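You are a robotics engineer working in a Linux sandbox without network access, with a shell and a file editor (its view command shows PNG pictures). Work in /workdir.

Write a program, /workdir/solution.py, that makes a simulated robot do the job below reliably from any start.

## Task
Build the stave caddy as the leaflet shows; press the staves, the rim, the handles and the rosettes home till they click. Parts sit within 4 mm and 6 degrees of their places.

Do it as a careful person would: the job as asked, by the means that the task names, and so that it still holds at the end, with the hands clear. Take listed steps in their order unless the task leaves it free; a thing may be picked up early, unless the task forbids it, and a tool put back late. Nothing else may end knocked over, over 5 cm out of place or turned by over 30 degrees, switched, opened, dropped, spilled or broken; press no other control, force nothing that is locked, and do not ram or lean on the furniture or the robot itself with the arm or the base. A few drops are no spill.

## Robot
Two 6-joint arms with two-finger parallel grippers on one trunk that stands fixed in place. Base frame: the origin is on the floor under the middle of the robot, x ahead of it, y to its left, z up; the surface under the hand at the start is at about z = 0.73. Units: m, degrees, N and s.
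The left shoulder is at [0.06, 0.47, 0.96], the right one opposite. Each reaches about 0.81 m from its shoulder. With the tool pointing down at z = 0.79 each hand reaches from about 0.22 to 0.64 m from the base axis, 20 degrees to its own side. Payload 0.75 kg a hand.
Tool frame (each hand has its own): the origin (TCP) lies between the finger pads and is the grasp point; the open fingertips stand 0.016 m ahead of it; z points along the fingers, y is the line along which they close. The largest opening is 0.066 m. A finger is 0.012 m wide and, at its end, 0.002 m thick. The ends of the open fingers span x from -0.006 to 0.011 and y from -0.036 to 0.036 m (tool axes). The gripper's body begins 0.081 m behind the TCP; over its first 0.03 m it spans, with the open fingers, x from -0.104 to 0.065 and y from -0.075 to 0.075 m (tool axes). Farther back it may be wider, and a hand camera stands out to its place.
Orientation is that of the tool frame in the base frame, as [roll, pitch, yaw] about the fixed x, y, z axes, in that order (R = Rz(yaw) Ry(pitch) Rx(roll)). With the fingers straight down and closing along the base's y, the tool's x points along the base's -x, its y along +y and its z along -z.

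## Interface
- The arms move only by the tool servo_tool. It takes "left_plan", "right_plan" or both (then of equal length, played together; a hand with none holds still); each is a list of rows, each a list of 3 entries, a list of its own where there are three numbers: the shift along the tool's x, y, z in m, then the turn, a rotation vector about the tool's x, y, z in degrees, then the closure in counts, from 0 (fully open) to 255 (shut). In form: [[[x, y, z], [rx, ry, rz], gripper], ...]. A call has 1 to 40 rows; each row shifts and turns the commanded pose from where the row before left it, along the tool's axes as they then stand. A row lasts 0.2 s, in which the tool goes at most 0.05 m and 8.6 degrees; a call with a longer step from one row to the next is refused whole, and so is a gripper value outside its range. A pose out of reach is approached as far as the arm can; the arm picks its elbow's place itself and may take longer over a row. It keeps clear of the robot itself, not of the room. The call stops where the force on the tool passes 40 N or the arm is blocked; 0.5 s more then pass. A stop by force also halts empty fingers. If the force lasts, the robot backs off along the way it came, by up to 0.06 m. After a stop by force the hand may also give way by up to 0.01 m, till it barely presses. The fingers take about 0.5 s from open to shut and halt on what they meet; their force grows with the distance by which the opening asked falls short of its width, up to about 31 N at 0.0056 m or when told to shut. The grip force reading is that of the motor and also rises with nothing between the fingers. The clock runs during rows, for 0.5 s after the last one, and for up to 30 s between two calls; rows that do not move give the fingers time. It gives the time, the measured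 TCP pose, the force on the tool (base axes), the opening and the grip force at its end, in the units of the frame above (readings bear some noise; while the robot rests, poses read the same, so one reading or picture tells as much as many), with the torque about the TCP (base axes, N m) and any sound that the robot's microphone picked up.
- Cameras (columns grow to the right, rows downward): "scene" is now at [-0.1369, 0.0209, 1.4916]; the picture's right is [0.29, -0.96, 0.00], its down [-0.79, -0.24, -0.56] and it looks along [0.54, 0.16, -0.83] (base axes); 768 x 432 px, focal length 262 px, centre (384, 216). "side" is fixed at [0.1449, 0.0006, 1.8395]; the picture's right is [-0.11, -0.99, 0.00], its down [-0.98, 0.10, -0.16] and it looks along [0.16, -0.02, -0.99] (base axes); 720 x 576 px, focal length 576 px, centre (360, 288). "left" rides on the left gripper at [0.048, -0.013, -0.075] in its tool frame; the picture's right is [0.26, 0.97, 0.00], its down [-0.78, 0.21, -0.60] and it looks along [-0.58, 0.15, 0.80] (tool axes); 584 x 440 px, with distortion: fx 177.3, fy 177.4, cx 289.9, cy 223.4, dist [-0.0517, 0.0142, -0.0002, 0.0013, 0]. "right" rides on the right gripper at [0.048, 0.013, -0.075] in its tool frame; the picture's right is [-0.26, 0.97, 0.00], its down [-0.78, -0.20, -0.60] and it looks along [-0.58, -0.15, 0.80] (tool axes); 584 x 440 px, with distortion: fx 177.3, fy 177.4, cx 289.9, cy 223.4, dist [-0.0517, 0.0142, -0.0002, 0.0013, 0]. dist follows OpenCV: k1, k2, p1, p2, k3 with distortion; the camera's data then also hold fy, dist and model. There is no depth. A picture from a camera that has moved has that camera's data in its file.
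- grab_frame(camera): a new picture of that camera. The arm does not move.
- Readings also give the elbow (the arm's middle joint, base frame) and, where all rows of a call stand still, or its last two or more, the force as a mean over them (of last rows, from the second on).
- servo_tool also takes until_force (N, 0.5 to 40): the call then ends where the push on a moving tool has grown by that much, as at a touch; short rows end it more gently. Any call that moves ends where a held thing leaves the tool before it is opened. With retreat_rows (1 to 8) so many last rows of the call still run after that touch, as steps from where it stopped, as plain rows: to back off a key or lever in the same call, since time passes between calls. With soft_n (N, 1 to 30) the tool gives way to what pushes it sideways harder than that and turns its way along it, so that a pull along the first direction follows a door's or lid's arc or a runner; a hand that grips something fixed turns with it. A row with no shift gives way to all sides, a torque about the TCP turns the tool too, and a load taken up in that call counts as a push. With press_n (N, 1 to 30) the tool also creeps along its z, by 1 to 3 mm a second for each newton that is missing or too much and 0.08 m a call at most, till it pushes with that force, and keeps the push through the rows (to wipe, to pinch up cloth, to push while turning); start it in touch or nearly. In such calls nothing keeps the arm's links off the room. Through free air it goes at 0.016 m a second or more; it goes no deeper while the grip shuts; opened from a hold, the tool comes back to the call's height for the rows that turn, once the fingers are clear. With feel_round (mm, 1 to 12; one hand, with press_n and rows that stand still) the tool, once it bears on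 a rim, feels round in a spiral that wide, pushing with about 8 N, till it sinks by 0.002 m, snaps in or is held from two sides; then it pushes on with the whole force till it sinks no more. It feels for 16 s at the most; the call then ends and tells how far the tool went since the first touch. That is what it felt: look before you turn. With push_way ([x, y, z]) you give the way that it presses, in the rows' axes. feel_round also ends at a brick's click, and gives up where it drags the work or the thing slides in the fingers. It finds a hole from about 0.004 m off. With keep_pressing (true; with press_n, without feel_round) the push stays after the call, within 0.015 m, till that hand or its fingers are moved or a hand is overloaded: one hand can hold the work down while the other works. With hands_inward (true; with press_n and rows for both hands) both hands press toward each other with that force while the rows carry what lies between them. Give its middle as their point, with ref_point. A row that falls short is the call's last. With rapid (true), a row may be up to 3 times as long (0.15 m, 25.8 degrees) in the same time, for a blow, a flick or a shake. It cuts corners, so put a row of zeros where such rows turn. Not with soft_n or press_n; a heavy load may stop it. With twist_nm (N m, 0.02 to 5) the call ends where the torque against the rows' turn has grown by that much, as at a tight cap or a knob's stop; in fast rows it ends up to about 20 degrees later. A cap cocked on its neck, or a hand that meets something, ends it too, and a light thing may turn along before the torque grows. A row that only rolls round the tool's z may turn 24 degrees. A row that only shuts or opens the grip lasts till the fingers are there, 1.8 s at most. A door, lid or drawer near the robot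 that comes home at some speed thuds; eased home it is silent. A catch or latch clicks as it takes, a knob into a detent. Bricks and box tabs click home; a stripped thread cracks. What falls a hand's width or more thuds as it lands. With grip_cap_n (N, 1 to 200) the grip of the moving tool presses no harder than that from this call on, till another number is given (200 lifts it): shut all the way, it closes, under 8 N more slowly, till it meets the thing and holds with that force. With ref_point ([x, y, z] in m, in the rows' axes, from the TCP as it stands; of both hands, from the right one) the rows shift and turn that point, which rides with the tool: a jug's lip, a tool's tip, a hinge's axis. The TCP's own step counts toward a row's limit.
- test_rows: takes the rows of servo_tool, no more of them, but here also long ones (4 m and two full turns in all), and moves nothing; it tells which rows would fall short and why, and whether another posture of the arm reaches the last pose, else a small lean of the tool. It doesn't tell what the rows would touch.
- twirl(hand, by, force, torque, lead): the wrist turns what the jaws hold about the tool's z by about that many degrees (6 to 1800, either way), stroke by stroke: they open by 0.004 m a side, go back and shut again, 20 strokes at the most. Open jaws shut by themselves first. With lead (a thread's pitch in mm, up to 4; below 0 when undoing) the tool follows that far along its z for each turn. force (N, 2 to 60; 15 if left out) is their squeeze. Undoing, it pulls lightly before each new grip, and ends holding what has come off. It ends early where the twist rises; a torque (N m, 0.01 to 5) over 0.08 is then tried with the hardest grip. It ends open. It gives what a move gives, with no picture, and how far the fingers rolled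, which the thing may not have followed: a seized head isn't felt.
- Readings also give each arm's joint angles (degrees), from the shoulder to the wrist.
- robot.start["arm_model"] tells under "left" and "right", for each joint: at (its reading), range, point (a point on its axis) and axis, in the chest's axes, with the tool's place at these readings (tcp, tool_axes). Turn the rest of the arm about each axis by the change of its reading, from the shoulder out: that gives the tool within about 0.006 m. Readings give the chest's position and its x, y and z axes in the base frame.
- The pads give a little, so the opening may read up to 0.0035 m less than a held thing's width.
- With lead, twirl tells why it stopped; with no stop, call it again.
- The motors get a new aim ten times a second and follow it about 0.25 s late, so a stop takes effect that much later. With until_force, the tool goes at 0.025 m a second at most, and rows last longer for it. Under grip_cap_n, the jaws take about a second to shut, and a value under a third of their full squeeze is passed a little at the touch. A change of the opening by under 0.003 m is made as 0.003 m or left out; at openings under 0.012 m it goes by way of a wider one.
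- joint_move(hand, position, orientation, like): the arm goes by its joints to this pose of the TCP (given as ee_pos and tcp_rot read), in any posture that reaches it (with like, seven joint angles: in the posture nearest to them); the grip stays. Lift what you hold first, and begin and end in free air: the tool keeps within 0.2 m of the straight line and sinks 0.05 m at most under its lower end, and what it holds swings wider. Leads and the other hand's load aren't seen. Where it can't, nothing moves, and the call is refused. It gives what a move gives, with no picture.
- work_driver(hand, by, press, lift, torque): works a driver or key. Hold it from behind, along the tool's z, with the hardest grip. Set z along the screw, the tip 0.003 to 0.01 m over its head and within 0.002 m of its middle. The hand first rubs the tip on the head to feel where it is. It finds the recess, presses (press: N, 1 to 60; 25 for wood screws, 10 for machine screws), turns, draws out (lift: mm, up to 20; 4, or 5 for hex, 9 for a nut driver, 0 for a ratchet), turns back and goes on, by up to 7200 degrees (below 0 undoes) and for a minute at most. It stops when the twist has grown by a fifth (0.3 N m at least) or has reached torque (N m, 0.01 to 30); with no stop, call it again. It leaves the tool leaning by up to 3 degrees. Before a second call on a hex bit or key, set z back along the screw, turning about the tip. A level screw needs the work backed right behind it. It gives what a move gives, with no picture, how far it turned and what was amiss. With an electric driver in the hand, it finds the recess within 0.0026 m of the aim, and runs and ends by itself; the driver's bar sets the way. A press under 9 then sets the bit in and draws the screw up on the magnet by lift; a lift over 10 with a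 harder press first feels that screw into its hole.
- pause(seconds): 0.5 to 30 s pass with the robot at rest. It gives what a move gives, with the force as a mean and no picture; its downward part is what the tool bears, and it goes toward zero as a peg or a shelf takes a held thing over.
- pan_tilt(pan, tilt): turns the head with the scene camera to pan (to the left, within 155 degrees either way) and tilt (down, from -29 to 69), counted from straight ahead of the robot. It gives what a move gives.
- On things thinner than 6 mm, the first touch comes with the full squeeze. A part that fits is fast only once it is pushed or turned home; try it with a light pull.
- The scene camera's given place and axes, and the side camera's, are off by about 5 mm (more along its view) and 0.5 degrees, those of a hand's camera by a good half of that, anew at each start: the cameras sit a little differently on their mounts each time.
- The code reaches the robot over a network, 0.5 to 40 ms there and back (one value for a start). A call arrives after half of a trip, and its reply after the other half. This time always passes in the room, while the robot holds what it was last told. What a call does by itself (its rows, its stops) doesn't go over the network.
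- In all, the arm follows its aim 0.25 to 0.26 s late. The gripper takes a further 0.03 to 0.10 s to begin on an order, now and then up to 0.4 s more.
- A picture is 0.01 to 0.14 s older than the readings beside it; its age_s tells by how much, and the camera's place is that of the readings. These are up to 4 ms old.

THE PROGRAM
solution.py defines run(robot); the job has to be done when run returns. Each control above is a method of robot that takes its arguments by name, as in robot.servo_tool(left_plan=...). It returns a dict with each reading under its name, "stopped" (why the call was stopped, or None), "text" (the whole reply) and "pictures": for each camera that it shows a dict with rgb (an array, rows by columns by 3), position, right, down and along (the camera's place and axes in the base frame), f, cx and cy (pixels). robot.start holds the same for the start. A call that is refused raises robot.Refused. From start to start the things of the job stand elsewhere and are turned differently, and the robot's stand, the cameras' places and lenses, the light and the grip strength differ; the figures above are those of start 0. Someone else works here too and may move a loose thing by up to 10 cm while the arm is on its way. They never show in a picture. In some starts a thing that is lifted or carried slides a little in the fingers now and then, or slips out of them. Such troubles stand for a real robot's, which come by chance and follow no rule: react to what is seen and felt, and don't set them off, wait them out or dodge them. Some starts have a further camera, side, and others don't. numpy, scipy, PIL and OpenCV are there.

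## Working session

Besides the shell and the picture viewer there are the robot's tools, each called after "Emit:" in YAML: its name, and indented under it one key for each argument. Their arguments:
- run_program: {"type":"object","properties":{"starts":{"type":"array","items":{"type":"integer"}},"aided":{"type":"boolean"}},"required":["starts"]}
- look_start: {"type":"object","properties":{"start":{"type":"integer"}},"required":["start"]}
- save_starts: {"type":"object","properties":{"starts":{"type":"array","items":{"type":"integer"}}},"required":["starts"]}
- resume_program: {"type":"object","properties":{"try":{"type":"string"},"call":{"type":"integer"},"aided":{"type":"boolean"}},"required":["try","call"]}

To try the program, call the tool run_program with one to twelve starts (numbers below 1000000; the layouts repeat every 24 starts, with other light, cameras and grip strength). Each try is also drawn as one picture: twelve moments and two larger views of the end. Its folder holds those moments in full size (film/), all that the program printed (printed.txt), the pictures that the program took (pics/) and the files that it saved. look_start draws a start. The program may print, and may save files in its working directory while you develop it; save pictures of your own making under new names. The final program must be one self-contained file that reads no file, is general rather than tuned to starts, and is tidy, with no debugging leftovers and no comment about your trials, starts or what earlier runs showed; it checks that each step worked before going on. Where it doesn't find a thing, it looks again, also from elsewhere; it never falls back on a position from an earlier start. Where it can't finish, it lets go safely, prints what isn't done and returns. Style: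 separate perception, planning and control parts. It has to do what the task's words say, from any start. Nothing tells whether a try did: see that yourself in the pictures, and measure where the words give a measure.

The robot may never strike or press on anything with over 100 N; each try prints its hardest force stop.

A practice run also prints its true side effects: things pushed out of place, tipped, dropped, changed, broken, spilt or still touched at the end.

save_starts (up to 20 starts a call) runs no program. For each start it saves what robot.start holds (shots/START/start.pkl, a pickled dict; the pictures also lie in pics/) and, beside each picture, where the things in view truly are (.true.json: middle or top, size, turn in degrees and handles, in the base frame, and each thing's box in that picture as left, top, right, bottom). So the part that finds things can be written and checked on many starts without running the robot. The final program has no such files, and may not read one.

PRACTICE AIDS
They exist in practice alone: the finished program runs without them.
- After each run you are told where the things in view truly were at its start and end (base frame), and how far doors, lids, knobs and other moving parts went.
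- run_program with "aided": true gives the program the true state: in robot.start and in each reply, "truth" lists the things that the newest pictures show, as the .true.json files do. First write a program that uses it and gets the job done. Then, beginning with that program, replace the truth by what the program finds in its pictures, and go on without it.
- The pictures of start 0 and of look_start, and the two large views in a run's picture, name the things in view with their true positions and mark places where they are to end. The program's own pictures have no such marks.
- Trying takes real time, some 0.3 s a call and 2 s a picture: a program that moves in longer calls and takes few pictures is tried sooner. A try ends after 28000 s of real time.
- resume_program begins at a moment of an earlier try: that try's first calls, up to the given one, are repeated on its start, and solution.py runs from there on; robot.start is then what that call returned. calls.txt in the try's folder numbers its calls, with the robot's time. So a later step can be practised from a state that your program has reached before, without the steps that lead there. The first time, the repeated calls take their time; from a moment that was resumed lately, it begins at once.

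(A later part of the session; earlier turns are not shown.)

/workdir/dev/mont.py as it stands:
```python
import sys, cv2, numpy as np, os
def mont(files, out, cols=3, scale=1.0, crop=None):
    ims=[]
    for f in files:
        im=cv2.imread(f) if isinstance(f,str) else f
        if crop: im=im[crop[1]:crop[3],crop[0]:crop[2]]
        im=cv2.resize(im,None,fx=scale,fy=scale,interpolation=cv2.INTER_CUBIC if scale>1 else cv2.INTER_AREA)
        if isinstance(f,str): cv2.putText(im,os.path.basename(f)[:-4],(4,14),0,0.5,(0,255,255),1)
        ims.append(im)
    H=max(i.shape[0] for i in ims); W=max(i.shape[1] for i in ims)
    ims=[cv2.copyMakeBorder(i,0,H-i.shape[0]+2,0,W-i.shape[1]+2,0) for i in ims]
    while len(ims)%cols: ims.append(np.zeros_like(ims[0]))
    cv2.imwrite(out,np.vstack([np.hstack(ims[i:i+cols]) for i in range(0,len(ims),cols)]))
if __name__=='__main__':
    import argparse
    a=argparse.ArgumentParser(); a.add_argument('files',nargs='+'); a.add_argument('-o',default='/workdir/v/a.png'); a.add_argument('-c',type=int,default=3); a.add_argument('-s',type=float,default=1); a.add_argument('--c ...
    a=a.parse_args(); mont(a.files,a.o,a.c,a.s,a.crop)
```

Emit:
run_program:
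  starts: [335,336,337,338,339,340,341,342,343,344,345,346]

```text
start 335: the program ran to its end; ended at 1281 s after 706 calls; force stops 0; side effects: none; picture: runs/100_start335/film.png
truly, at the start (base frame, m): drilled caddy base middle [0.563, -0.001, 0.739], turned 15.0 degrees; lining pad middle [0.449, -0.475, 0.745], turned 132.0 degrees; plaited band middle [0.594, 0.187, 0.747], turned -3.0 degrees; plaited band middle [0.41, 0.345, 0.747], turned -90.0 degrees; plaited band middle [0.641, 0.336, 0.747], turned -2.0 degrees; plaited band middle [0.41, 0.185, 0.747], turned -90.0 degrees; wooden stave middle [0.555, -0.234, 0.786], turned -82.0 degrees; wooden stave middle [0.562, -0.284, 0.786], turned -82.0 degrees; wooden stave middle [0.569, -0.333, 0.786], turned -82.0 degrees; wooden stave middle [0.575, -0.383, 0.786], turned -82.0 degrees; wooden stave middle [0.582, -0.433, 0.786], turned -82.0 degrees; wooden stave middle [0.6, -0.228, 0.786], turned -82.0 degrees; wooden stave middle [0.606, -0.278, 0.786], turned -82.0 degrees; wooden stave middle [0.613, -0.327, 0.786], turned -82.0 degrees; wooden stave middle [0.62, -0.377, 0.786], turned -82.0 degrees; wooden stave middle [0.626, -0.427, 0.786], turned -82.0 degrees
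truly, at the end (base frame, m): drilled caddy base middle [0.353, -0.022, 0.739], turned -7.0 degrees; lining pad middle [0.353, -0.023, 0.755], turned 172.0 degrees; plaited band middle [0.352, -0.022, 0.757], turned -8.0 degrees; plaited band middle [0.352, -0.023, 0.775], turned -7.0 degrees; plaited band middle [0.352, -0.023, 0.793], turned -8.0 degrees; plaited band middle [0.352, -0.023, 0.811], turned -8.0 degrees; wooden stave middle [0.393, 0.011, 0.784], turned -55.0 degrees; wooden stave middle [0.408, -0.011, 0.784], turned -24.0 degrees; wooden stave middle [0.357, 0.016, 0.784], turned -48.0 degrees; wooden stave middle [0.322, 0.02, 0.784], turned -69.0 degrees; wooden stave middle [0.404, -0.047, 0.784], turned -7.0 degrees; wooden stave middle [0.301, 0.003, 0.784], turned -47.0 degrees; wooden stave middle [0.383, -0.064, 0.784], turned -50.0 degrees; wooden stave middle [0.348, -0.06, 0.784], turned -43.0 degrees; wooden stave middle [0.297, -0.033, 0.784], turned -32.0 degrees; wooden stave middle [0.312, -0.055, 0.784], turned -5.0 degrees
The caddy is built.

start 336: the program ran to its end; ended at 1792 s after 1008 calls; force stops 0; side effects: none; picture: runs/100_start336/film.png
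truly, at the start (base frame, m): drilled caddy base middle [0.343, 0.019, 0.739], turned -5.0 degrees; lining pad middle [0.28, -0.36, 0.745], turned -90.0 degrees; plaited band middle [0.466, 0.233, 0.747], turned -86.0 degrees; plaited band middle [0.296, 0.382, 0.747], turned -86.0 degrees; plaited band middle [0.456, 0.393, 0.747], turned -86.0 degrees; plaited band middle [0.307, 0.223, 0.747], turned -86.0 degrees; wooden stave middle [0.475, -0.175, 0.786], turned -90.0 degrees; wooden stave middle [0.475, -0.225, 0.786], turned -90.0 degrees; wooden stave middle [0.475, -0.275, 0.786], turned -90.0 degrees; wooden stave middle [0.475, -0.325, 0.786], turned -90.0 degrees; wooden stave middle [0.475, -0.375, 0.786], turned -90.0 degrees; wooden stave middle [0.52, -0.175, 0.786], turned -90.0 degrees; wooden stave middle [0.52, -0.225, 0.786], turned -90.0 degrees; wooden stave middle [0.52, -0.275, 0.786], turned -90.0 degrees; wooden stave middle [0.52, -0.325, 0.786], turned -90.0 degrees; wooden stave middle [0.52, -0.375, 0.786], turned -90.0 degrees
truly, at the end (base frame, m): drilled caddy base middle [0.307, -0.034, 0.739], turned -15.0 degrees; lining pad middle [0.305, -0.033, 0.755], turned 162.0 degrees; plaited band middle [0.307, -0.035, 0.757], turned -16.0 degrees; plaited band middle [0.307, -0.034, 0.775], turned -15.0 degrees; plaited band middle [0.307, -0.036, 0.793], turned -15.0 degrees; plaited band middle [0.307, -0.035, 0.811], turned -15.0 degrees; wooden stave middle [0.352, -0.007, 0.784], turned -70.0 degrees; wooden stave middle [0.317, 0.003, 0.784], turned -67.0 degrees; wooden stave middle [0.364, -0.031, 0.784], turned -40.0 degrees; wooden stave middle [0.282, 0.012, 0.784], turned -44.0 degrees; wooden stave middle [0.259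, -0.002, 0.784], turned -36.0 degrees; wooden stave middle [0.354, -0.066, 0.784], turned -104.0 degrees; wooden stave middle [0.331, -0.08, 0.784], turned -56.0 degrees; wooden stave middle [0.25, -0.037, 0.784], turned -37.0 degrees; wooden stave middle [0.297, -0.071, 0.784], turned -41.0 degrees; wooden stave middle [0.262, -0.061, 0.784], turned -31.0 degrees
The caddy is built.

start 337: the program ran to its end; ended at 1539 s after 849 calls; force stops 0; side effects: none; picture: runs/100_start337/film.png
truly, at the start (base frame, m): drilled caddy base middle [0.292, 0.07, 0.739], turned -88.0 degrees; lining pad middle [0.211, -0.334, 0.745], turned -157.0 degrees; plaited band middle [0.438, 0.236, 0.747], turned 107.0 degrees; plaited band middle [0.24, 0.413, 0.747], turned 176.0 degrees; plaited band middle [0.42, 0.445, 0.747], turned -90.0 degrees; plaited band middle [0.28, 0.247, 0.747], turned -116.0 degrees; wooden stave middle [0.425, -0.125, 0.786], turned -90.0 degrees; wooden stave middle [0.425, -0.175, 0.786], turned -90.0 degrees; wooden stave middle [0.425, -0.225, 0.786], turned -90.0 degrees; wooden stave middle [0.425, -0.275, 0.786], turned -90.0 degrees; wooden stave middle [0.425, -0.325, 0.786], turned -90.0 degrees; wooden stave middle [0.47, -0.125, 0.786], turned -90.0 degrees; wooden stave middle [0.47, -0.175, 0.786], turned -90.0 degrees; wooden stave middle [0.47, -0.225, 0.786], turned -90.0 degrees; wooden stave middle [0.47, -0.275, 0.786], turned -90.0 degrees; wooden stave middle [0.47, -0.325, 0.786], turned -90.0 degrees
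truly, at the end (base frame, m): drilled caddy base middle [0.308, 0.003, 0.739], turned -17.0 degrees; lining pad middle [0.308, 0.003, 0.755], turned 163.0 degrees; plaited band middle [0.307, 0.001, 0.757], turned 163.0 degrees; plaited band middle [0.308, 0.001, 0.775], turned 163.0 degrees; plaited band middle [0.308, 0.002, 0.793], turned -18.0 degrees; plaited band middle [0.307, 0.002, 0.811], turned -17.0 degrees; wooden stave middle [0.353, 0.028, 0.784], turned -73.0 degrees; wooden stave middle [0.319, 0.039, 0.784], turned -68.0 degrees; wooden stave middle [0.285, 0.05, 0.784], turned -63.0 degrees; wooden stave middle [0.365, 0.004, 0.784], turned -34.0 degrees; wooden stave middle [0.261, 0.036, 0.784], turned -41.0 degrees; wooden stave middle [0.354, -0.031, 0.784], turned -77.0 degrees; wooden stave middle [0.251, 0.001, 0.784], turned -65.0 degrees; wooden stave middle [0.331, -0.044, 0.784], turned -51.0 degrees; wooden stave middle [0.296, -0.034, 0.784], turned -49.0 degrees; wooden stave middle [0.262, -0.023, 0.784], turned -34.0 degrees
The caddy is built.

start 338: the program ran to its end; ended at 1346 s after 721 calls; force stops 0; side effects: none; picture: runs/100_start338/film.png
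truly, at the start (base frame, m): drilled caddy base middle [0.368, 0.042, 0.739], turned -63.0 degrees; lining pad middle [0.304, -0.406, 0.745], turned -87.0 degrees; plaited band middle [0.449, 0.229, 0.747], turned -91.0 degrees; plaited band middle [0.291, 0.391, 0.747], turned -91.0 degrees; plaited band middle [0.451, 0.389, 0.747], turned -91.0 degrees; plaited band middle [0.289, 0.231, 0.747], turned -91.0 degrees; wooden stave middle [0.469, -0.171, 0.786], turned -93.0 degrees; wooden stave middle [0.466, -0.221, 0.786], turned -93.0 degrees; wooden stave middle [0.464, -0.271, 0.786], turned -93.0 degrees; wooden stave middle [0.461, -0.321, 0.786], turned -93.0 degrees; wooden stave middle [0.458, -0.371, 0.786], turned -93.0 degrees; wooden stave middle [0.514, -0.173, 0.786], turned -93.0 degrees; wooden stave middle [0.511, -0.223, 0.786], turned -93.0 degrees; wooden stave middle [0.509, -0.273, 0.786], turned -93.0 degrees; wooden stave middle [0.506, -0.323, 0.786], turned -93.0 degrees; wooden stave middle [0.503, -0.373, 0.786], turned -93.0 degrees
truly, at the end (base frame, m): drilled caddy base middle [0.314, -0.03, 0.739], turned -11.0 degrees; lining pad middle [0.313, -0.03, 0.755], turned 170.0 degrees; plaited band middle [0.313, -0.03, 0.757], turned -12.0 degrees; plaited band middle [0.313, -0.03, 0.775], turned -10.0 degrees; plaited band middle [0.314, -0.031, 0.793], turned -10.0 degrees; plaited band middle [0.314, -0.031, 0.811], turned -10.0 degrees; wooden stave middle [0.356, 0.001, 0.784], turned -78.0 degrees; wooden stave middle [0.37, -0.022, 0.784], turned -54.0 degrees; wooden stave middle [0.321, 0.008, 0.784], turned -57.0 degrees; wooden stave middle [0.285, 0.014, 0.784], turned -42.0 degrees; wooden stave middle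 [0.363, -0.057, 0.784], turned -57.0 degrees; wooden stave middle [0.264, -0.002, 0.784], turned -63.0 degrees; wooden stave middle [0.342, -0.074, 0.784], turned -78.0 degrees; wooden stave middle [0.257, -0.037, 0.784], turned -40.0 degrees; wooden stave middle [0.307, -0.067, 0.784], turned -54.0 degrees; wooden stave middle [0.271, -0.06, 0.784], turned -21.0 degrees
The caddy is built.

start 339: the program ran to its end; ended at 1633 s after 882 calls; force stops 0; side effects: none; picture: runs/100_start339/film.png
truly, at the start (base frame, m): drilled caddy base middle [0.406, 0.079, 0.739], turned 166.0 degrees; lining pad middle [0.273, -0.352, 0.745], turned -129.0 degrees; plaited band middle [0.449, 0.246, 0.747], turned -78.0 degrees; plaited band middle [0.291, 0.429, 0.747], turned -84.0 degrees; plaited band middle [0.524, 0.453, 0.747], turned -90.0 degrees; plaited band middle [0.307, 0.27, 0.747], turned -84.0 degrees; wooden stave middle [0.482, -0.12, 0.786], turned -91.0 degrees; wooden stave middle [0.48, -0.17, 0.786], turned -91.0 degrees; wooden stave middle [0.479, -0.22, 0.786], turned -91.0 degrees; wooden stave middle [0.478, -0.27, 0.786], turned -91.0 degrees; wooden stave middle [0.477, -0.32, 0.786], turned -91.0 degrees; wooden stave middle [0.527, -0.122, 0.786], turned -91.0 degrees; wooden stave middle [0.525, -0.172, 0.786], turned -91.0 degrees; wooden stave middle [0.524, -0.221, 0.786], turned -91.0 degrees; wooden stave middle [0.523, -0.271, 0.786], turned -91.0 degrees; wooden stave middle [0.522, -0.321, 0.786], turned -91.0 degrees
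truly, at the end (base frame, m): drilled caddy base middle [0.307, 0.015, 0.739], turned 165.0 degrees; lining pad middle [0.306, 0.014, 0.755], turned 165.0 degrees; plaited band middle [0.307, 0.014, 0.757], turned -15.0 degrees; plaited band middle [0.306, 0.014, 0.775], turned -15.0 degrees; plaited band middle [0.309, 0.016, 0.793], turned 165.0 degrees; plaited band middle [0.308, 0.013, 0.811], turned -15.0 degrees; wooden stave middle [0.352, 0.043, 0.784], turned -78.0 degrees; wooden stave middle [0.317, 0.052, 0.784], turned -73.0 degrees; wooden stave middle [0.364, 0.019, 0.784], turned -51.0 degrees; wooden stave middle [0.282, 0.061, 0.784], turned -32.0 degrees; wooden stave middle [0.259, 0.046, 0.784], turned -43.0 degrees; wooden stave middle [0.355, -0.016, 0.784], turned -94.0 degrees; wooden stave middle [0.332, -0.031, 0.784], turned -72.0 degrees; wooden stave middle [0.25, 0.011, 0.784], turned -17.0 degrees; wooden stave middle [0.297, -0.022, 0.784], turned -48.0 degrees; wooden stave middle [0.262, -0.013, 0.784], turned -35.0 degrees
The caddy is built.

start 340: the program ran to its end; ended at 1248 s after 669 calls; force stops 0; side effects: none; picture: runs/100_start340/film.png
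truly, at the start (base frame, m): drilled caddy base middle [0.461, 0.054, 0.739], turned -151.0 degrees; lining pad middle [0.392, -0.372, 0.745], turned 45.0 degrees; plaited band middle [0.577, 0.27, 0.747], turned 144.0 degrees; plaited band middle [0.413, 0.43, 0.747], turned 171.0 degrees; plaited band middle [0.57, 0.445, 0.747], turned -90.0 degrees; plaited band middle [0.376, 0.266, 0.747], turned 41.0 degrees; wooden stave middle [0.558, -0.146, 0.786], turned -90.0 degrees; wooden stave middle [0.559, -0.196, 0.786], turned -90.0 degrees; wooden stave middle [0.559, -0.246, 0.786], turned -90.0 degrees; wooden stave middle [0.559, -0.296, 0.786], turned -90.0 degrees; wooden stave middle [0.559, -0.346, 0.786], turned -90.0 degrees; wooden stave middle [0.603, -0.146, 0.786], turned -90.0 degrees; wooden stave middle [0.604, -0.196, 0.786], turned -90.0 degrees; wooden stave middle [0.604, -0.246, 0.786], turned -90.0 degrees; wooden stave middle [0.604, -0.296, 0.786], turned -90.0 degrees; wooden stave middle [0.604, -0.346, 0.786], turned -90.0 degrees
truly, at the end (base frame, m): drilled caddy base middle [0.347, -0.017, 0.739], turned 169.0 degrees; lining pad middle [0.347, -0.017, 0.755], turned -11.0 degrees; plaited band middle [0.347, -0.018, 0.757], turned 169.0 degrees; plaited band middle [0.347, -0.018, 0.775], turned 170.0 degrees; plaited band middle [0.347, -0.018, 0.793], turned 169.0 degrees; plaited band middle [0.347, -0.017, 0.811], turned -11.0 degrees; wooden stave middle [0.39, 0.013, 0.784], turned -70.0 degrees; wooden stave middle [0.404, -0.01, 0.784], turned -34.0 degrees; wooden stave middle [0.355, 0.02, 0.784], turned -50.0 degrees; wooden stave middle [0.319, 0.027, 0.784], turned -49.0 degrees; wooden stave middle [0.397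, -0.045, 0.784], turned -56.0 degrees; wooden stave middle [0.298, 0.011, 0.784], turned -58.0 degrees; wooden stave middle [0.376, -0.061, 0.784], turned -62.0 degrees; wooden stave middle [0.34, -0.055, 0.784], turned -48.0 degrees; wooden stave middle [0.291, -0.025, 0.784], turned -45.0 degrees; wooden stave middle [0.305, -0.048, 0.784], turned -26.0 degrees
The caddy is built.

start 341: the program ran to its end; ended at 1528 s after 822 calls; force stops 0; side effects: none; picture: runs/100_start341/film.png
truly, at the start (base frame, m): drilled caddy base middle [0.561, -0.003, 0.739], turned -110.0 degrees; lining pad middle [0.371, -0.382, 0.745], turned -24.0 degrees; plaited band middle [0.579, 0.173, 0.747], turned 85.0 degrees; plaited band middle [0.395, 0.389, 0.747], turned -89.0 degrees; plaited band middle [0.546, 0.363, 0.747], turned -111.0 degrees; plaited band middle [0.376, 0.197, 0.747], turned -136.0 degrees; wooden stave middle [0.575, -0.175, 0.786], turned -90.0 degrees; wooden stave middle [0.575, -0.225, 0.786], turned -90.0 degrees; wooden stave middle [0.575, -0.275, 0.786], turned -90.0 degrees; wooden stave middle [0.575, -0.325, 0.786], turned -90.0 degrees; wooden stave middle [0.575, -0.375, 0.786], turned -90.0 degrees; wooden stave middle [0.62, -0.175, 0.786], turned -90.0 degrees; wooden stave middle [0.62, -0.225, 0.786], turned -90.0 degrees; wooden stave middle [0.62, -0.275, 0.786], turned -90.0 degrees; wooden stave middle [0.62, -0.325, 0.786], turned -90.0 degrees; wooden stave middle [0.62, -0.375, 0.786], turned -90.0 degrees
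truly, at the end (base frame, m): drilled caddy base middle [0.357, -0.02, 0.739], turned 176.0 degrees; lining pad middle [0.358, -0.02, 0.755], turned -3.0 degrees; plaited band middle [0.357, -0.021, 0.757], turned -4.0 degrees; plaited band middle [0.358, -0.022, 0.775], turned -3.0 degrees; plaited band middle [0.357, -0.022, 0.793], turned -3.0 degrees; plaited band middle [0.357, -0.022, 0.811], turned 176.0 degrees; wooden stave middle [0.395, 0.015, 0.784], turned -73.0 degrees; wooden stave middle [0.412, -0.006, 0.784], turned -19.0 degrees; wooden stave middle [0.359, 0.018, 0.784], turned -49.0 degrees; wooden stave middle [0.323, 0.02, 0.784], turned -44.0 degrees; wooden stave middle [0.41, -0.042, 0.784], turned -56.0 degrees; wooden stave middle [0.304, 0.001, 0.784], turned -48.0 degrees; wooden stave middle [0.391, -0.061, 0.784], turned -44.0 degrees; wooden stave middle [0.355, -0.058, 0.784], turned -52.0 degrees; wooden stave middle [0.302, -0.035, 0.784], turned -44.0 degrees; wooden stave middle [0.319, -0.056, 0.784], turned -27.0 degrees
The caddy is built.

start 342: the program ran to its end; ended at 1647 s after 861 calls; force stops 0; side effects: none; picture: runs/100_start342/film.png
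truly, at the start (base frame, m): drilled caddy base middle [0.468, 0.02, 0.739], turned -149.0 degrees; lining pad middle [0.33, -0.36, 0.745], turned -90.0 degrees; plaited band middle [0.539, 0.218, 0.747], turned -88.0 degrees; plaited band middle [0.33, 0.407, 0.747], turned 7.0 degrees; plaited band middle [0.536, 0.387, 0.747], turned -94.0 degrees; plaited band middle [0.366, 0.228, 0.747], turned -176.0 degrees; wooden stave middle [0.525, -0.175, 0.786], turned -90.0 degrees; wooden stave middle [0.525, -0.225, 0.786], turned -90.0 degrees; wooden stave middle [0.525, -0.275, 0.786], turned -90.0 degrees; wooden stave middle [0.525, -0.325, 0.786], turned -90.0 degrees; wooden stave middle [0.525, -0.375, 0.786], turned -90.0 degrees; wooden stave middle [0.57, -0.175, 0.786], turned -90.0 degrees; wooden stave middle [0.57, -0.225, 0.786], turned -90.0 degrees; wooden stave middle [0.57, -0.275, 0.786], turned -90.0 degrees; wooden stave middle [0.57, -0.325, 0.786], turned -90.0 degrees; wooden stave middle [0.57, -0.375, 0.786], turned -90.0 degrees
truly, at the end (base frame, m): drilled caddy base middle [0.304, -0.02, 0.739], turned 167.0 degrees; lining pad middle [0.303, -0.022, 0.755], turned 166.0 degrees; plaited band middle [0.305, -0.022, 0.757], turned 167.0 degrees; plaited band middle [0.305, -0.021, 0.775], turned -12.0 degrees; plaited band middle [0.304, -0.021, 0.793], turned -13.0 degrees; plaited band middle [0.304, -0.021, 0.811], turned 167.0 degrees; wooden stave middle [0.348, 0.009, 0.784], turned -74.0 degrees; wooden stave middle [0.313, 0.017, 0.784], turned -53.0 degrees; wooden stave middle [0.361, -0.014, 0.784], turned -28.0 degrees; wooden stave middle [0.277, 0.025, 0.784], turned -44.0 degrees; wooden stave middle [0.255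, 0.01, 0.784], turned -37.0 degrees; wooden stave middle [0.353, -0.049, 0.784], turned -75.0 degrees; wooden stave middle [0.331, -0.065, 0.784], turned -57.0 degrees; wooden stave middle [0.248, -0.026, 0.784], turned -44.0 degrees; wooden stave middle [0.296, -0.057, 0.784], turned -45.0 degrees; wooden stave middle [0.261, -0.049, 0.784], turned -33.0 degrees
The caddy is built.

start 343: the program ran to its end; ended at 1605 s after 863 calls; force stops 0; side effects: none; picture: runs/100_start343/film.png
truly, at the start (base frame, m): drilled caddy base middle [0.408, -0.051, 0.739], turned 32.0 degrees; lining pad middle [0.335, -0.446, 0.745], turned -83.0 degrees; plaited band middle [0.509, 0.211, 0.747], turned -87.0 degrees; plaited band middle [0.367, 0.328, 0.747], turned -76.0 degrees; plaited band middle [0.533, 0.394, 0.747], turned -3.0 degrees; plaited band middle [0.364, 0.166, 0.747], turned -168.0 degrees; wooden stave middle [0.508, -0.24, 0.786], turned -83.0 degrees; wooden stave middle [0.513, -0.289, 0.786], turned -83.0 degrees; wooden stave middle [0.519, -0.339, 0.786], turned -83.0 degrees; wooden stave middle [0.525, -0.389, 0.786], turned -83.0 degrees; wooden stave middle [0.531, -0.438, 0.786], turned -83.0 degrees; wooden stave middle [0.552, -0.234, 0.786], turned -83.0 degrees; wooden stave middle [0.558, -0.284, 0.786], turned -83.0 degrees; wooden stave middle [0.564, -0.334, 0.786], turned -83.0 degrees; wooden stave middle [0.57, -0.383, 0.786], turned -83.0 degrees; wooden stave middle [0.575, -0.433, 0.786], turned -83.0 degrees
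truly, at the end (base frame, m): drilled caddy base middle [0.302, -0.022, 0.739], turned -9.0 degrees; lining pad middle [0.302, -0.021, 0.755], turned -8.0 degrees; plaited band middle [0.303, -0.023, 0.757], turned -9.0 degrees; plaited band middle [0.303, -0.021, 0.775], turned -9.0 degrees; plaited band middle [0.303, -0.022, 0.793], turned -9.0 degrees; plaited band middle [0.303, -0.022, 0.811], turned 171.0 degrees; wooden stave middle [0.343, 0.01, 0.784], turned -45.0 degrees; wooden stave middle [0.358, -0.012, 0.784], turned -11.0 degrees; wooden stave middle [0.308, 0.016, 0.784], turned -42.0 degrees; wooden stave middle [0.272, 0.021, 0.784], turned -38.0 degrees; wooden stave middle [0.353, -0.048, 0.784], turned 11.0 degrees; wooden stave middle [0.251, 0.004, 0.784], turned -33.0 degrees; wooden stave middle [0.332, -0.065, 0.784], turned -49.0 degrees; wooden stave middle [0.246, -0.032, 0.784], turned -36.0 degrees; wooden stave middle [0.296, -0.06, 0.784], turned -33.0 degrees; wooden stave middle [0.261, -0.054, 0.784], turned 4.0 degrees
The caddy is built.

start 344: the program ran to its end; ended at 1290 s after 726 calls; force stops 0; side effects: none; picture: runs/100_start344/film.png
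truly, at the start (base frame, m): drilled caddy base middle [0.434, 0.072, 0.739], turned -26.0 degrees; lining pad middle [0.269, -0.34, 0.745], turned -3.0 degrees; plaited band middle [0.475, 0.274, 0.747], turned -59.0 degrees; plaited band middle [0.315, 0.457, 0.747], turned -90.0 degrees; plaited band middle [0.475, 0.456, 0.747], turned -90.0 degrees; plaited band middle [0.288, 0.254, 0.747], turned -154.0 degrees; wooden stave middle [0.467, -0.115, 0.786], turned -90.0 degrees; wooden stave middle [0.467, -0.165, 0.786], turned -90.0 degrees; wooden stave middle [0.467, -0.215, 0.786], turned -90.0 degrees; wooden stave middle [0.466, -0.265, 0.786], turned -90.0 degrees; wooden stave middle [0.466, -0.315, 0.786], turned -90.0 degrees; wooden stave middle [0.512, -0.116, 0.786], turned -90.0 degrees; wooden stave middle [0.512, -0.166, 0.786], turned -90.0 degrees; wooden stave middle [0.512, -0.216, 0.786], turned -90.0 degrees; wooden stave middle [0.511, -0.266, 0.786], turned -90.0 degrees; wooden stave middle [0.511, -0.316, 0.786], turned -90.0 degrees
truly, at the end (base frame, m): drilled caddy base middle [0.306, 0.01, 0.739], turned -18.0 degrees; lining pad middle [0.306, 0.009, 0.755], turned -18.0 degrees; plaited band middle [0.307, 0.01, 0.757], turned -18.0 degrees; plaited band middle [0.307, 0.009, 0.775], turned -18.0 degrees; plaited band middle [0.306, 0.01, 0.793], turned -18.0 degrees; plaited band middle [0.307, 0.009, 0.811], turned -18.0 degrees; wooden stave middle [0.352, 0.036, 0.784], turned -91.0 degrees; wooden stave middle [0.318, 0.047, 0.784], turned -70.0 degrees; wooden stave middle [0.284, 0.058, 0.784], turned -64.0 degrees; wooden stave middle [0.363, 0.011, 0.784], turned -41.0 degrees; wooden stave middle [0.261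, 0.044, 0.784], turned -44.0 degrees; wooden stave middle [0.352, -0.023, 0.784], turned -71.0 degrees; wooden stave middle [0.25, 0.01, 0.784], turned -57.0 degrees; wooden stave middle [0.329, -0.037, 0.784], turned -64.0 degrees; wooden stave middle [0.295, -0.026, 0.784], turned -49.0 degrees; wooden stave middle [0.261, -0.015, 0.784], turned -34.0 degrees
The caddy is built.

start 345: the program ran to its end; ended at 1350 s after 749 calls; force stops 0; side effects: none; picture: runs/100_start345/film.png
truly, at the start (base frame, m): drilled caddy base middle [0.533, -0.029, 0.739], turned 114.0 degrees; lining pad middle [0.444, -0.457, 0.745], turned -168.0 degrees; plaited band middle [0.595, 0.216, 0.747], turned -89.0 degrees; plaited band middle [0.46, 0.34, 0.747], turned 3.0 degrees; plaited band middle [0.613, 0.393, 0.747], turned -177.0 degrees; plaited band middle [0.452, 0.201, 0.747], turned 87.0 degrees; wooden stave middle [0.625, -0.225, 0.786], turned -90.0 degrees; wooden stave middle [0.625, -0.275, 0.786], turned -90.0 degrees; wooden stave middle [0.625, -0.325, 0.786], turned -90.0 degrees; wooden stave middle [0.625, -0.375, 0.786], turned -90.0 degrees; wooden stave middle [0.625, -0.425, 0.786], turned -90.0 degrees; wooden stave middle [0.67, -0.225, 0.786], turned -90.0 degrees; wooden stave middle [0.67, -0.275, 0.786], turned -90.0 degrees; wooden stave middle [0.67, -0.325, 0.786], turned -90.0 degrees; wooden stave middle [0.67, -0.375, 0.786], turned -90.0 degrees; wooden stave middle [0.67, -0.425, 0.786], turned -90.0 degrees
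truly, at the end (base frame, m): drilled caddy base middle [0.405, -0.03, 0.739], turned 166.0 degrees; lining pad middle [0.405, -0.029, 0.755], turned 166.0 degrees; plaited band middle [0.404, -0.031, 0.757], turned 166.0 degrees; plaited band middle [0.405, -0.031, 0.775], turned -14.0 degrees; plaited band middle [0.405, -0.031, 0.793], turned 166.0 degrees; plaited band middle [0.404, -0.031, 0.811], turned 166.0 degrees; wooden stave middle [0.449, -0.002, 0.784], turned -56.0 degrees; wooden stave middle [0.461, -0.025, 0.784], turned -38.0 degrees; wooden stave middle [0.414, 0.007, 0.784], turned -55.0 degrees; wooden stave middle [0.379, 0.016, 0.784], turned -48.0 degrees; wooden stave middle [0.453, -0.06, 0.784], turned -46.0 degrees; wooden stave middle [0.356, 0.001, 0.784], turned -52.0 degrees; wooden stave middle [0.43, -0.075, 0.784], turned -64.0 degrees; wooden stave middle [0.395, -0.067, 0.784], turned -57.0 degrees; wooden stave middle [0.348, -0.034, 0.784], turned -51.0 degrees; wooden stave middle [0.36, -0.058, 0.784], turned -17.0 degrees
The caddy is built.

start 346: the program ran to its end; ended at 1558 s after 864 calls; force stops 0; side effects: none; picture: runs/100_start346/film.png
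truly, at the start (base frame, m): drilled caddy base middle [0.48, 0.038, 0.739], turned 35.0 degrees; lining pad middle [0.324, -0.313, 0.745], turned -87.0 degrees; plaited band middle [0.524, 0.275, 0.747], turned -88.0 degrees; plaited band middle [0.358, 0.428, 0.747], turned -88.0 degrees; plaited band middle [0.518, 0.435, 0.747], turned -88.0 degrees; plaited band middle [0.364, 0.268, 0.747], turned -88.0 degrees; wooden stave middle [0.508, -0.117, 0.786], turned -87.0 degrees; wooden stave middle [0.511, -0.167, 0.786], turned -87.0 degrees; wooden stave middle [0.514, -0.217, 0.786], turned -87.0 degrees; wooden stave middle [0.516, -0.267, 0.786], turned -87.0 degrees; wooden stave middle [0.519, -0.317, 0.786], turned -87.0 degrees; wooden stave middle [0.553, -0.115, 0.786], turned -87.0 degrees; wooden stave middle [0.556, -0.165, 0.786], turned -87.0 degrees; wooden stave middle [0.559, -0.215, 0.786], turned -87.0 degrees; wooden stave middle [0.561, -0.265, 0.786], turned -87.0 degrees; wooden stave middle [0.564, -0.315, 0.786], turned -87.0 degrees
truly, at the end (base frame, m): drilled caddy base middle [0.31, 0.006, 0.739], turned -13.0 degrees; lining pad middle [0.309, 0.006, 0.755], turned 167.0 degrees; plaited band middle [0.31, 0.005, 0.757], turned -13.0 degrees; plaited band middle [0.311, 0.005, 0.775], turned -13.0 degrees; plaited band middle [0.31, 0.005, 0.793], turned -13.0 degrees; plaited band middle [0.311, 0.006, 0.811], turned -13.0 degrees; wooden stave middle [0.354, 0.035, 0.784], turned -80.0 degrees; wooden stave middle [0.319, 0.043, 0.784], turned -70.0 degrees; wooden stave middle [0.367, 0.011, 0.784], turned -38.0 degrees; wooden stave middle [0.284, 0.051, 0.784], turned -39.0 degrees; wooden stave middle [0.261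, 0.036, 0.784], turned -33.0 degrees; wooden stave middle [0.359, -0.024, 0.784], turned -83.0 degrees; wooden stave middle [0.336, -0.039, 0.784], turned -55.0 degrees; wooden stave middle [0.253, 0.001, 0.784], turned -33.0 degrees; wooden stave middle [0.301, -0.031, 0.784], turned -40.0 degrees; wooden stave middle [0.266, -0.023, 0.784], turned -33.0 degrees
The caddy is built.
```

```bash
cd /workdir/dev; cat /tmp/ends.py; python /tmp/ends.py 100; ls ../runs/100_start335 ../runs/100_start335/film; head -3 ../runs/100_start335/calls.txt; for d in ../runs/100_*; do echo $d $(grep -ci click $d/calls.txt) $(grep -ci "thud" $d/calls.txt) $(grep -ci "slip\|leav\|left the" $d/calls.txt); done
```

```text
import sys,glob,cv2,json,numpy as np
sys.path.insert(0,'/workdir/dev')
from mont import mont
ims=[]
for r in sorted(glob.glob('/workdir/runs/%s_*'%sys.argv[1])):
    f=sorted(glob.glob(r+'/film/*.png'))[-1]; im=cv2.imread(f)
    c=json.load(open(r+'/pics/000_scene.json'))
    d=np.array([0.32,-0.01,0.81])-c['position']; z=d@c['along']
    s=im.shape[1]/(2*c['cx'])
    u=int(s*(c['cx']+c['f']*(d@c['right'])/z)); v=int(s*(c['cy']+c['f']*(d@c['down'])/z)); h=int(48*s)
    cr=cv2.resize(im[v-h:v+h,u-h:u+h],(300,300),interpolation=cv2.INTER_CUBIC)
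    cv2.putText(cr,r[-3:],(4,20),0,0.7,(255,0,0),2); ims.append(cr)
mont(ims,'/workdir/v/a.png',6,1)
../runs/100_start335:
calls.txt
film
film.png
pics
printed.txt
solution.py

../runs/100_start335/film:
00_0s.png
01_40s.png
02_93s.png
03_131s.png
04_197s.png
05_279s.png
06_439s.png
07_608s.png
08_797s.png
09_936s.png
10_1101s.png
11_1281s.png
1 2.0 s joint_move
2 4.3 s joint_move
3 7.8 s servo_tool
../runs/100_start335 0 0 0
../runs/100_start336 0 0 0
../runs/100_start337 0 0 0
../runs/100_start338 0 0 0
../runs/100_start339 0 0 0
../runs/100_start340 0 0 0
../runs/100_start341 0 0 0
../runs/100_start342 0 0 0
../runs/100_start343 0 0 0
../runs/100_start344 0 0 0
../runs/100_start345 0 0 0
../runs/100_start346 0 0 0
```

View /workdir/v/a.png

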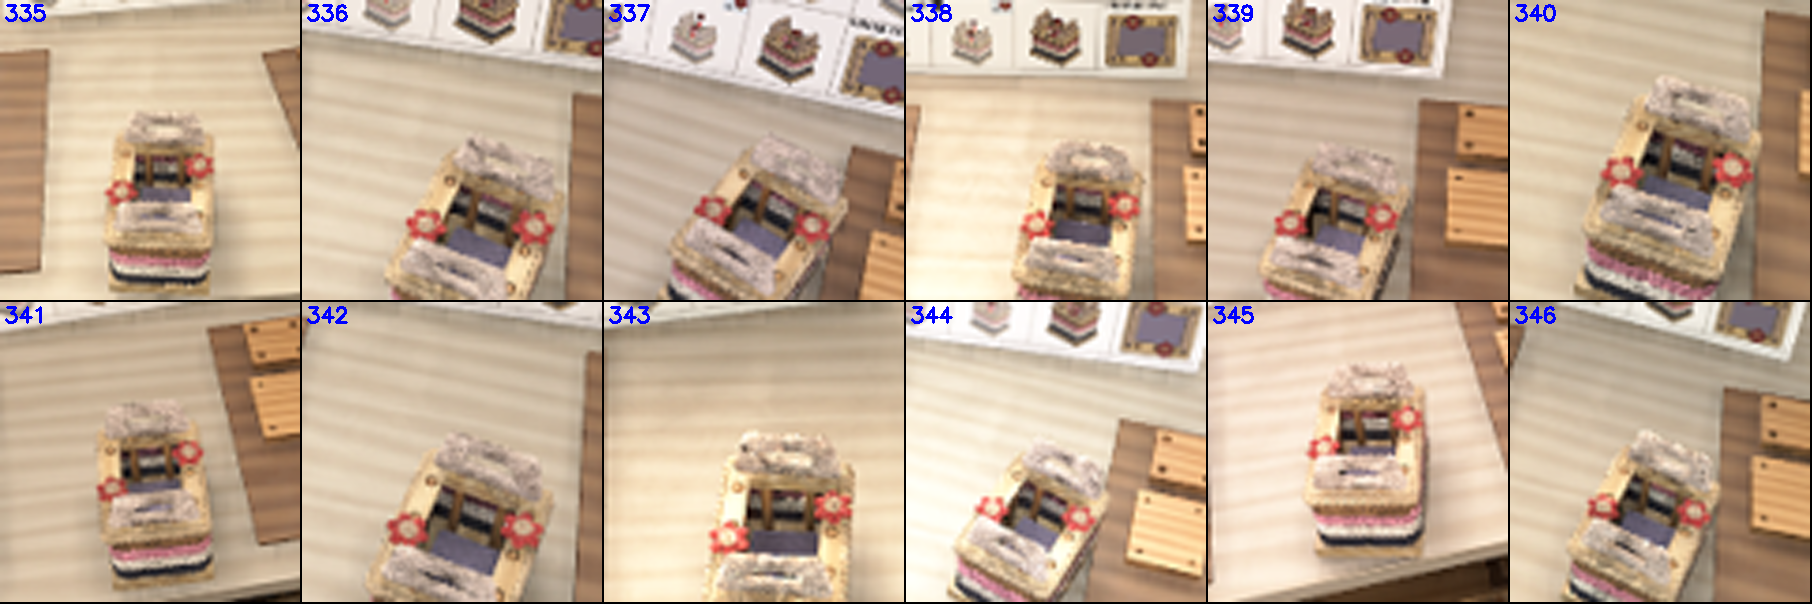

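```bash
cd /workdir/dev; sed 's/0.32,-0.01,0.81/0.29,-0.01,0.77/; s/48\*s/54*s/' /tmp/ends.py > /tmp/ends2.py; python /tmp/ends2.py 100; cmp ../solution.py ../runs/100_start335/solution.py && echo same; tail -75 ../solution.py; grep -n "#" ../solution.py | grep -v "=====" | cut -c1-150; grep -n "open(\|print(\|pickle\|truth\|import " ../solution.py; cat pm.py
```

```text
same

    def pick_rosette(self, arm, rosette, grip):
        arm.travel(shifted(rosette @ grip, 0.035 * UP), self.floor, 0.05)
        face = apply(rosette, ROSETTE_FACE * UP)
        seen, likeness = fit_rosette([arm.look()], rosette)
        shift = apply(seen, ROSETTE_FACE * UP) - face
        if likeness < 0.25 or np.linalg.norm(shift) > 0.012 or abs(tilt_of(seen) - tilt_of(rosette)) > 10:
            raise Trouble("the rosette is no longer where it was")
        self.close_on(arm, self.reach_for(arm, shifted(rosette, shift), grip, 0.042, 0.014 * UP), [ROSETTE_BODY])
        if arm.width < 0.016:
            arm.grip(0.042)
            raise Trouble("the rosette has tipped in the fingers")
        arm.rise(0.03)

    def put_rosette(self, arm):
        tools = [place @ inverse(arm.load) for place in any_way(self.rosette_place(-ROSETTE_PIN))]
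        rotation = easiest(arm.chain, tools, 0.04, self.caddy_blocks())[:3, :3]

        def held_at(above):
            return grip_at(self.rosette_place(above)[:3, 3], rotation, arm.load[:3, 3])

        arm.travel(held_at(0.05), self.crossing(arm))
        self.confirm_caddy(arm, arm.look())
        arm.move(held_at(0.05), held_at(0.006))
        view = arm.look()
        load, backing = sight_held_rosette(view, arm.tool, arm.load)
        if backing < 0.45:
            self.put_back(arm)
            raise Trouble("the rosette is not to be seen in the fingers")
        arm.load = load
        self.confirm_caddy(arm, view, needed=False)
        self.sound_pin(arm, shifted(held_at(0), self.rim_seat()[:3, :3] @ (np.sign(self.hole) * (-8, 7, 0) * MM)))
        self.push_home(arm, held_at(0), arm.load[:3, 3], 3 * MM, 0.04)
        arm.rise(0.03)

    def sound_pin(self, arm, tool):
        """Sets the pin on the rim beside its hole; where it bears tells how far the rosette is along the camera's line of sight."""
        pin = arm.load[:3, 3]
        arm.move(shifted(tool, 7 * MM * UP))
        arm.settle(shifted(tool, 6 * MM * UP), pin, within=1.5 * MM, tries=2)
        arm.move(shifted(tool, -4 * MM * UP), stride=0.003, free=False)
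        arm.bear(tool, pin, 4)
        lower = np.clip(arm.at(pin)[2] - apply(tool, pin)[2] + 0.3 * MM, -5 * MM, 5 * MM)
        sight = unit(apply(arm.tool @ arm.load, ROSETTE_FACE * UP) - (arm.tool @ arm.chain.mount())[:3, 3])
        shift = sight * lower * -sight[2] / (sight[2] ** 2 + 0.12)
        arm.relax()
        arm.load = shifted(arm.load, np.array([*shift[:2], -lower]) @ arm.tool[:3, :3])
        arm.rise(0.008, stride=0.004)

    def rosette_sits(self, arm):
        return self.sits_on_rim(arm, self.hole + (HEART_TOP - ROSETTE_PIN + 3 * MM) * UP)

    def withdraw(self):
        """Sets down what is still held and takes both hands clear."""
        for arm, step in itertools.product((self.left, self.right), (self.back_off, self.put_back, self.park)):
            if step != self.put_back or arm.holds:
                with contextlib.suppress(Trouble, arm.robot.Refused):
                    step(arm)


def run(robot):
    job = Job(robot)
    steps = [("finding the kit", job.get_ready), ("bringing the base within reach", job.centre_base), ("the pad", job.lay_pad),
             ("the staves", job.set_staves), ("the bands", job.slip_on_bands), ("the rim", job.fit_on_rim),
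             ("the handles", job.fit_on_handles), ("the rosettes", job.fit_on_rosettes)]
    for done, (name, step) in enumerate(steps):
        try:
            step()
        except (Trouble, robot.Refused) as trouble:
            print("Stopped, as %s. Not done: %s." % (trouble, ", ".join(name for name, _ in steps[done:])))
            break
    else:
        unheard = SNAP_FITS - job.clicks
        print("The caddy is built." if unheard <= 0 else "All parts are on, but %d of them did not click home." % unheard)
    job.withdraw()
25:# Geometry
130:# The kit, as the leaflet shows it
158:# A lying stave's pose has its origin in the middle and its x along the axis; this turns it into a standing one's.
175:# A rosette's heights are counted from the end of its pin.
180:# Its petals, heart and collar as flattened balls: middle height, radius and half thickness.
182:# How far it leans when it has tipped over onto its pin and its petals.
186:# The right tray's fixed racks, in the frame of the stave rack.
195:# Kinematics
275:# Perception: pictures
395:# Perception: the hand's own fingers
398:# Outline edges of the finger on the tool's +y side, from its inner face (mm), the side on
399:# which the background lies, and the number of points to check on each.
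481:# Perception: drilled plates and the arms' calibration
637:# Perception: outlines
827:# Perception: the table
846:# Perception: the parts
1231:    # Its near corners are rounder than the model's, which makes it seem a little farther away.
1516:# Control
1520:# How far each joint's aim lies beyond the joint while it turns down (first row) or up;
1521:# for the shoulder, per metre of reach.
1751:# Planning
1756:# Cross-sections of a finger: z, the span of x, and the span of y from its inner face (mm).
1759:# The gripper's rail, its camera and what stands out behind: spans of x, y and z (mm).
2067:# The job: what is known of the table, and finding things on it
2070:# Distance, turn, lean and side lean of the views in which an arm learns its offsets.
2400:# The job: its steps
2473:            # The caddy has come along, so the pin is in its hole after all.
2490:    # The base
2536:    # The pad
2614:    # The staves
2797:                # One that had slipped may have stood on top of the rack, and is then held lower down.
2841:    # The bands
3002:    # The rim
3058:    # The handles
3110:    # The rosettes
6:import contextlib
7:import copy
8:import functools
9:import itertools
11:import cv2
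12:import numpy as np
13:from scipy import ndimage
14:from scipy.spatial.transform import Rotation
3217:            print("Stopped, as %s. Not done: %s." % (trouble, ", ".join(name for name, _ in steps[done:])))
3221:        print("The caddy is built." if unheard <= 0 else "All parts are on, but %d of them did not click home." % unheard)
import sys,os,glob,cv2
from mont import mont
run=glob.glob('/workdir/runs/'+sys.argv[1]+'*')[0]
calls=[int(l.split()[0]) for l in open(run+'/calls.txt') if 'grab_frame' in l]
pics=sorted([p for p in os.listdir(run+'/pics') if p.endswith('png') and not p.startswith('000')],key=lambda p:int(p.split('_')[0]))
assert len(calls)==len(pics),(len(calls),len(pics))
m=dict(zip(calls,pics))
want=eval(sys.argv[2]); s=float(sys.argv[3]) if len(sys.argv)>3 else 0.7
ims=[]
for c in want:
    if c in m:
        im=cv2.imread(run+'/pics/'+m[c]); cv2.putText(im,'%d %s'%(c,m[c]),(4,20),0,0.7,(0,255,255),2); ims.append(im)
mont(ims,'/workdir/v/a.png',int(sys.argv[4]) if len(sys.argv)>4 else 3,s)
```

View /workdir/v/a.png

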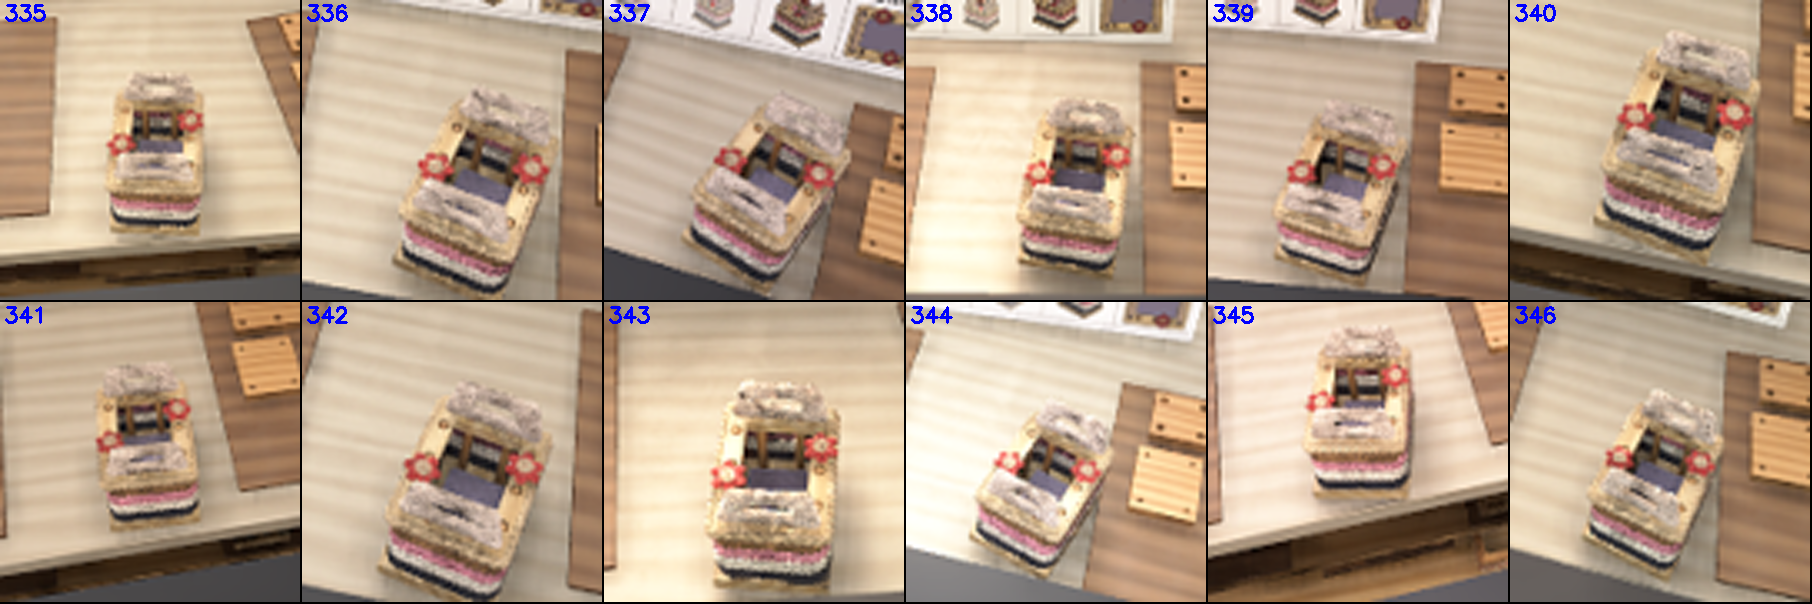

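```bash
cd /workdir/dev; cat > /tmp/ph.py <<'E'
import os,glob,itertools
for run in sorted(glob.glob('/workdir/runs/100_*')):
    calls=[int(l.split()[0]) for l in open(run+'/calls.txt') if 'grab_frame' in l]
    pics=sorted([p for p in os.listdir(run+'/pics') if p.endswith('png') and not p.startswith('000')],key=lambda p:int(p.split('_')[0]))
    out=[]
    for k,g in itertools.groupby(zip(calls,pics),key=lambda x:x[1].split('_')[1][0]):
        g=list(g); out.append('%s%d-%d(%d)'%(k,g[0][0],g[-1][0],len(g)))
    print(run[-3:],*out)
E
python /tmp/ph.py
```

```text
335 l4-18(8) r21-51(16) l54-79(2) r82-411(51) l414-554(28) r557-683(22)
336 l4-18(8) r21-668(92) l671-818(31) r821-983(25)
337 l4-20(9) r23-504(82) l507-684(41) r687-826(23)
338 l4-18(8) r21-381(69) l384-541(37) r544-696(24)
339 l4-18(8) r21-465(78) l468-655(40) r658-861(29)
340 l4-18(8) r21-51(16) l54-71(2) r74-374(50) l377-503(27) r506-646(23)
341 l4-18(8) r21-51(16) l54-91(3) r94-478(59) l481-639(33) r642-802(24)
342 l4-18(8) r21-420(71) l423-696(54) r699-834(22)
343 l4-18(8) r21-423(71) l426-675(48) r678-841(23)
344 l4-18(8) r21-434(73) l437-554(28) r557-702(23)
345 l4-18(8) r21-413(70) l416-534(26) r537-729(30)
346 l4-18(8) r21-521(86) l524-679(34) r682-847(24)
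```

```bash
cd /workdir/dev; python pm.py 100_start336 "range(130,670)" 0.36 9; cp ../v/a.png ../v/b.png; python pm.py 100_start342 "range(423,697)" 0.36 9
```

```text
(no output)
```

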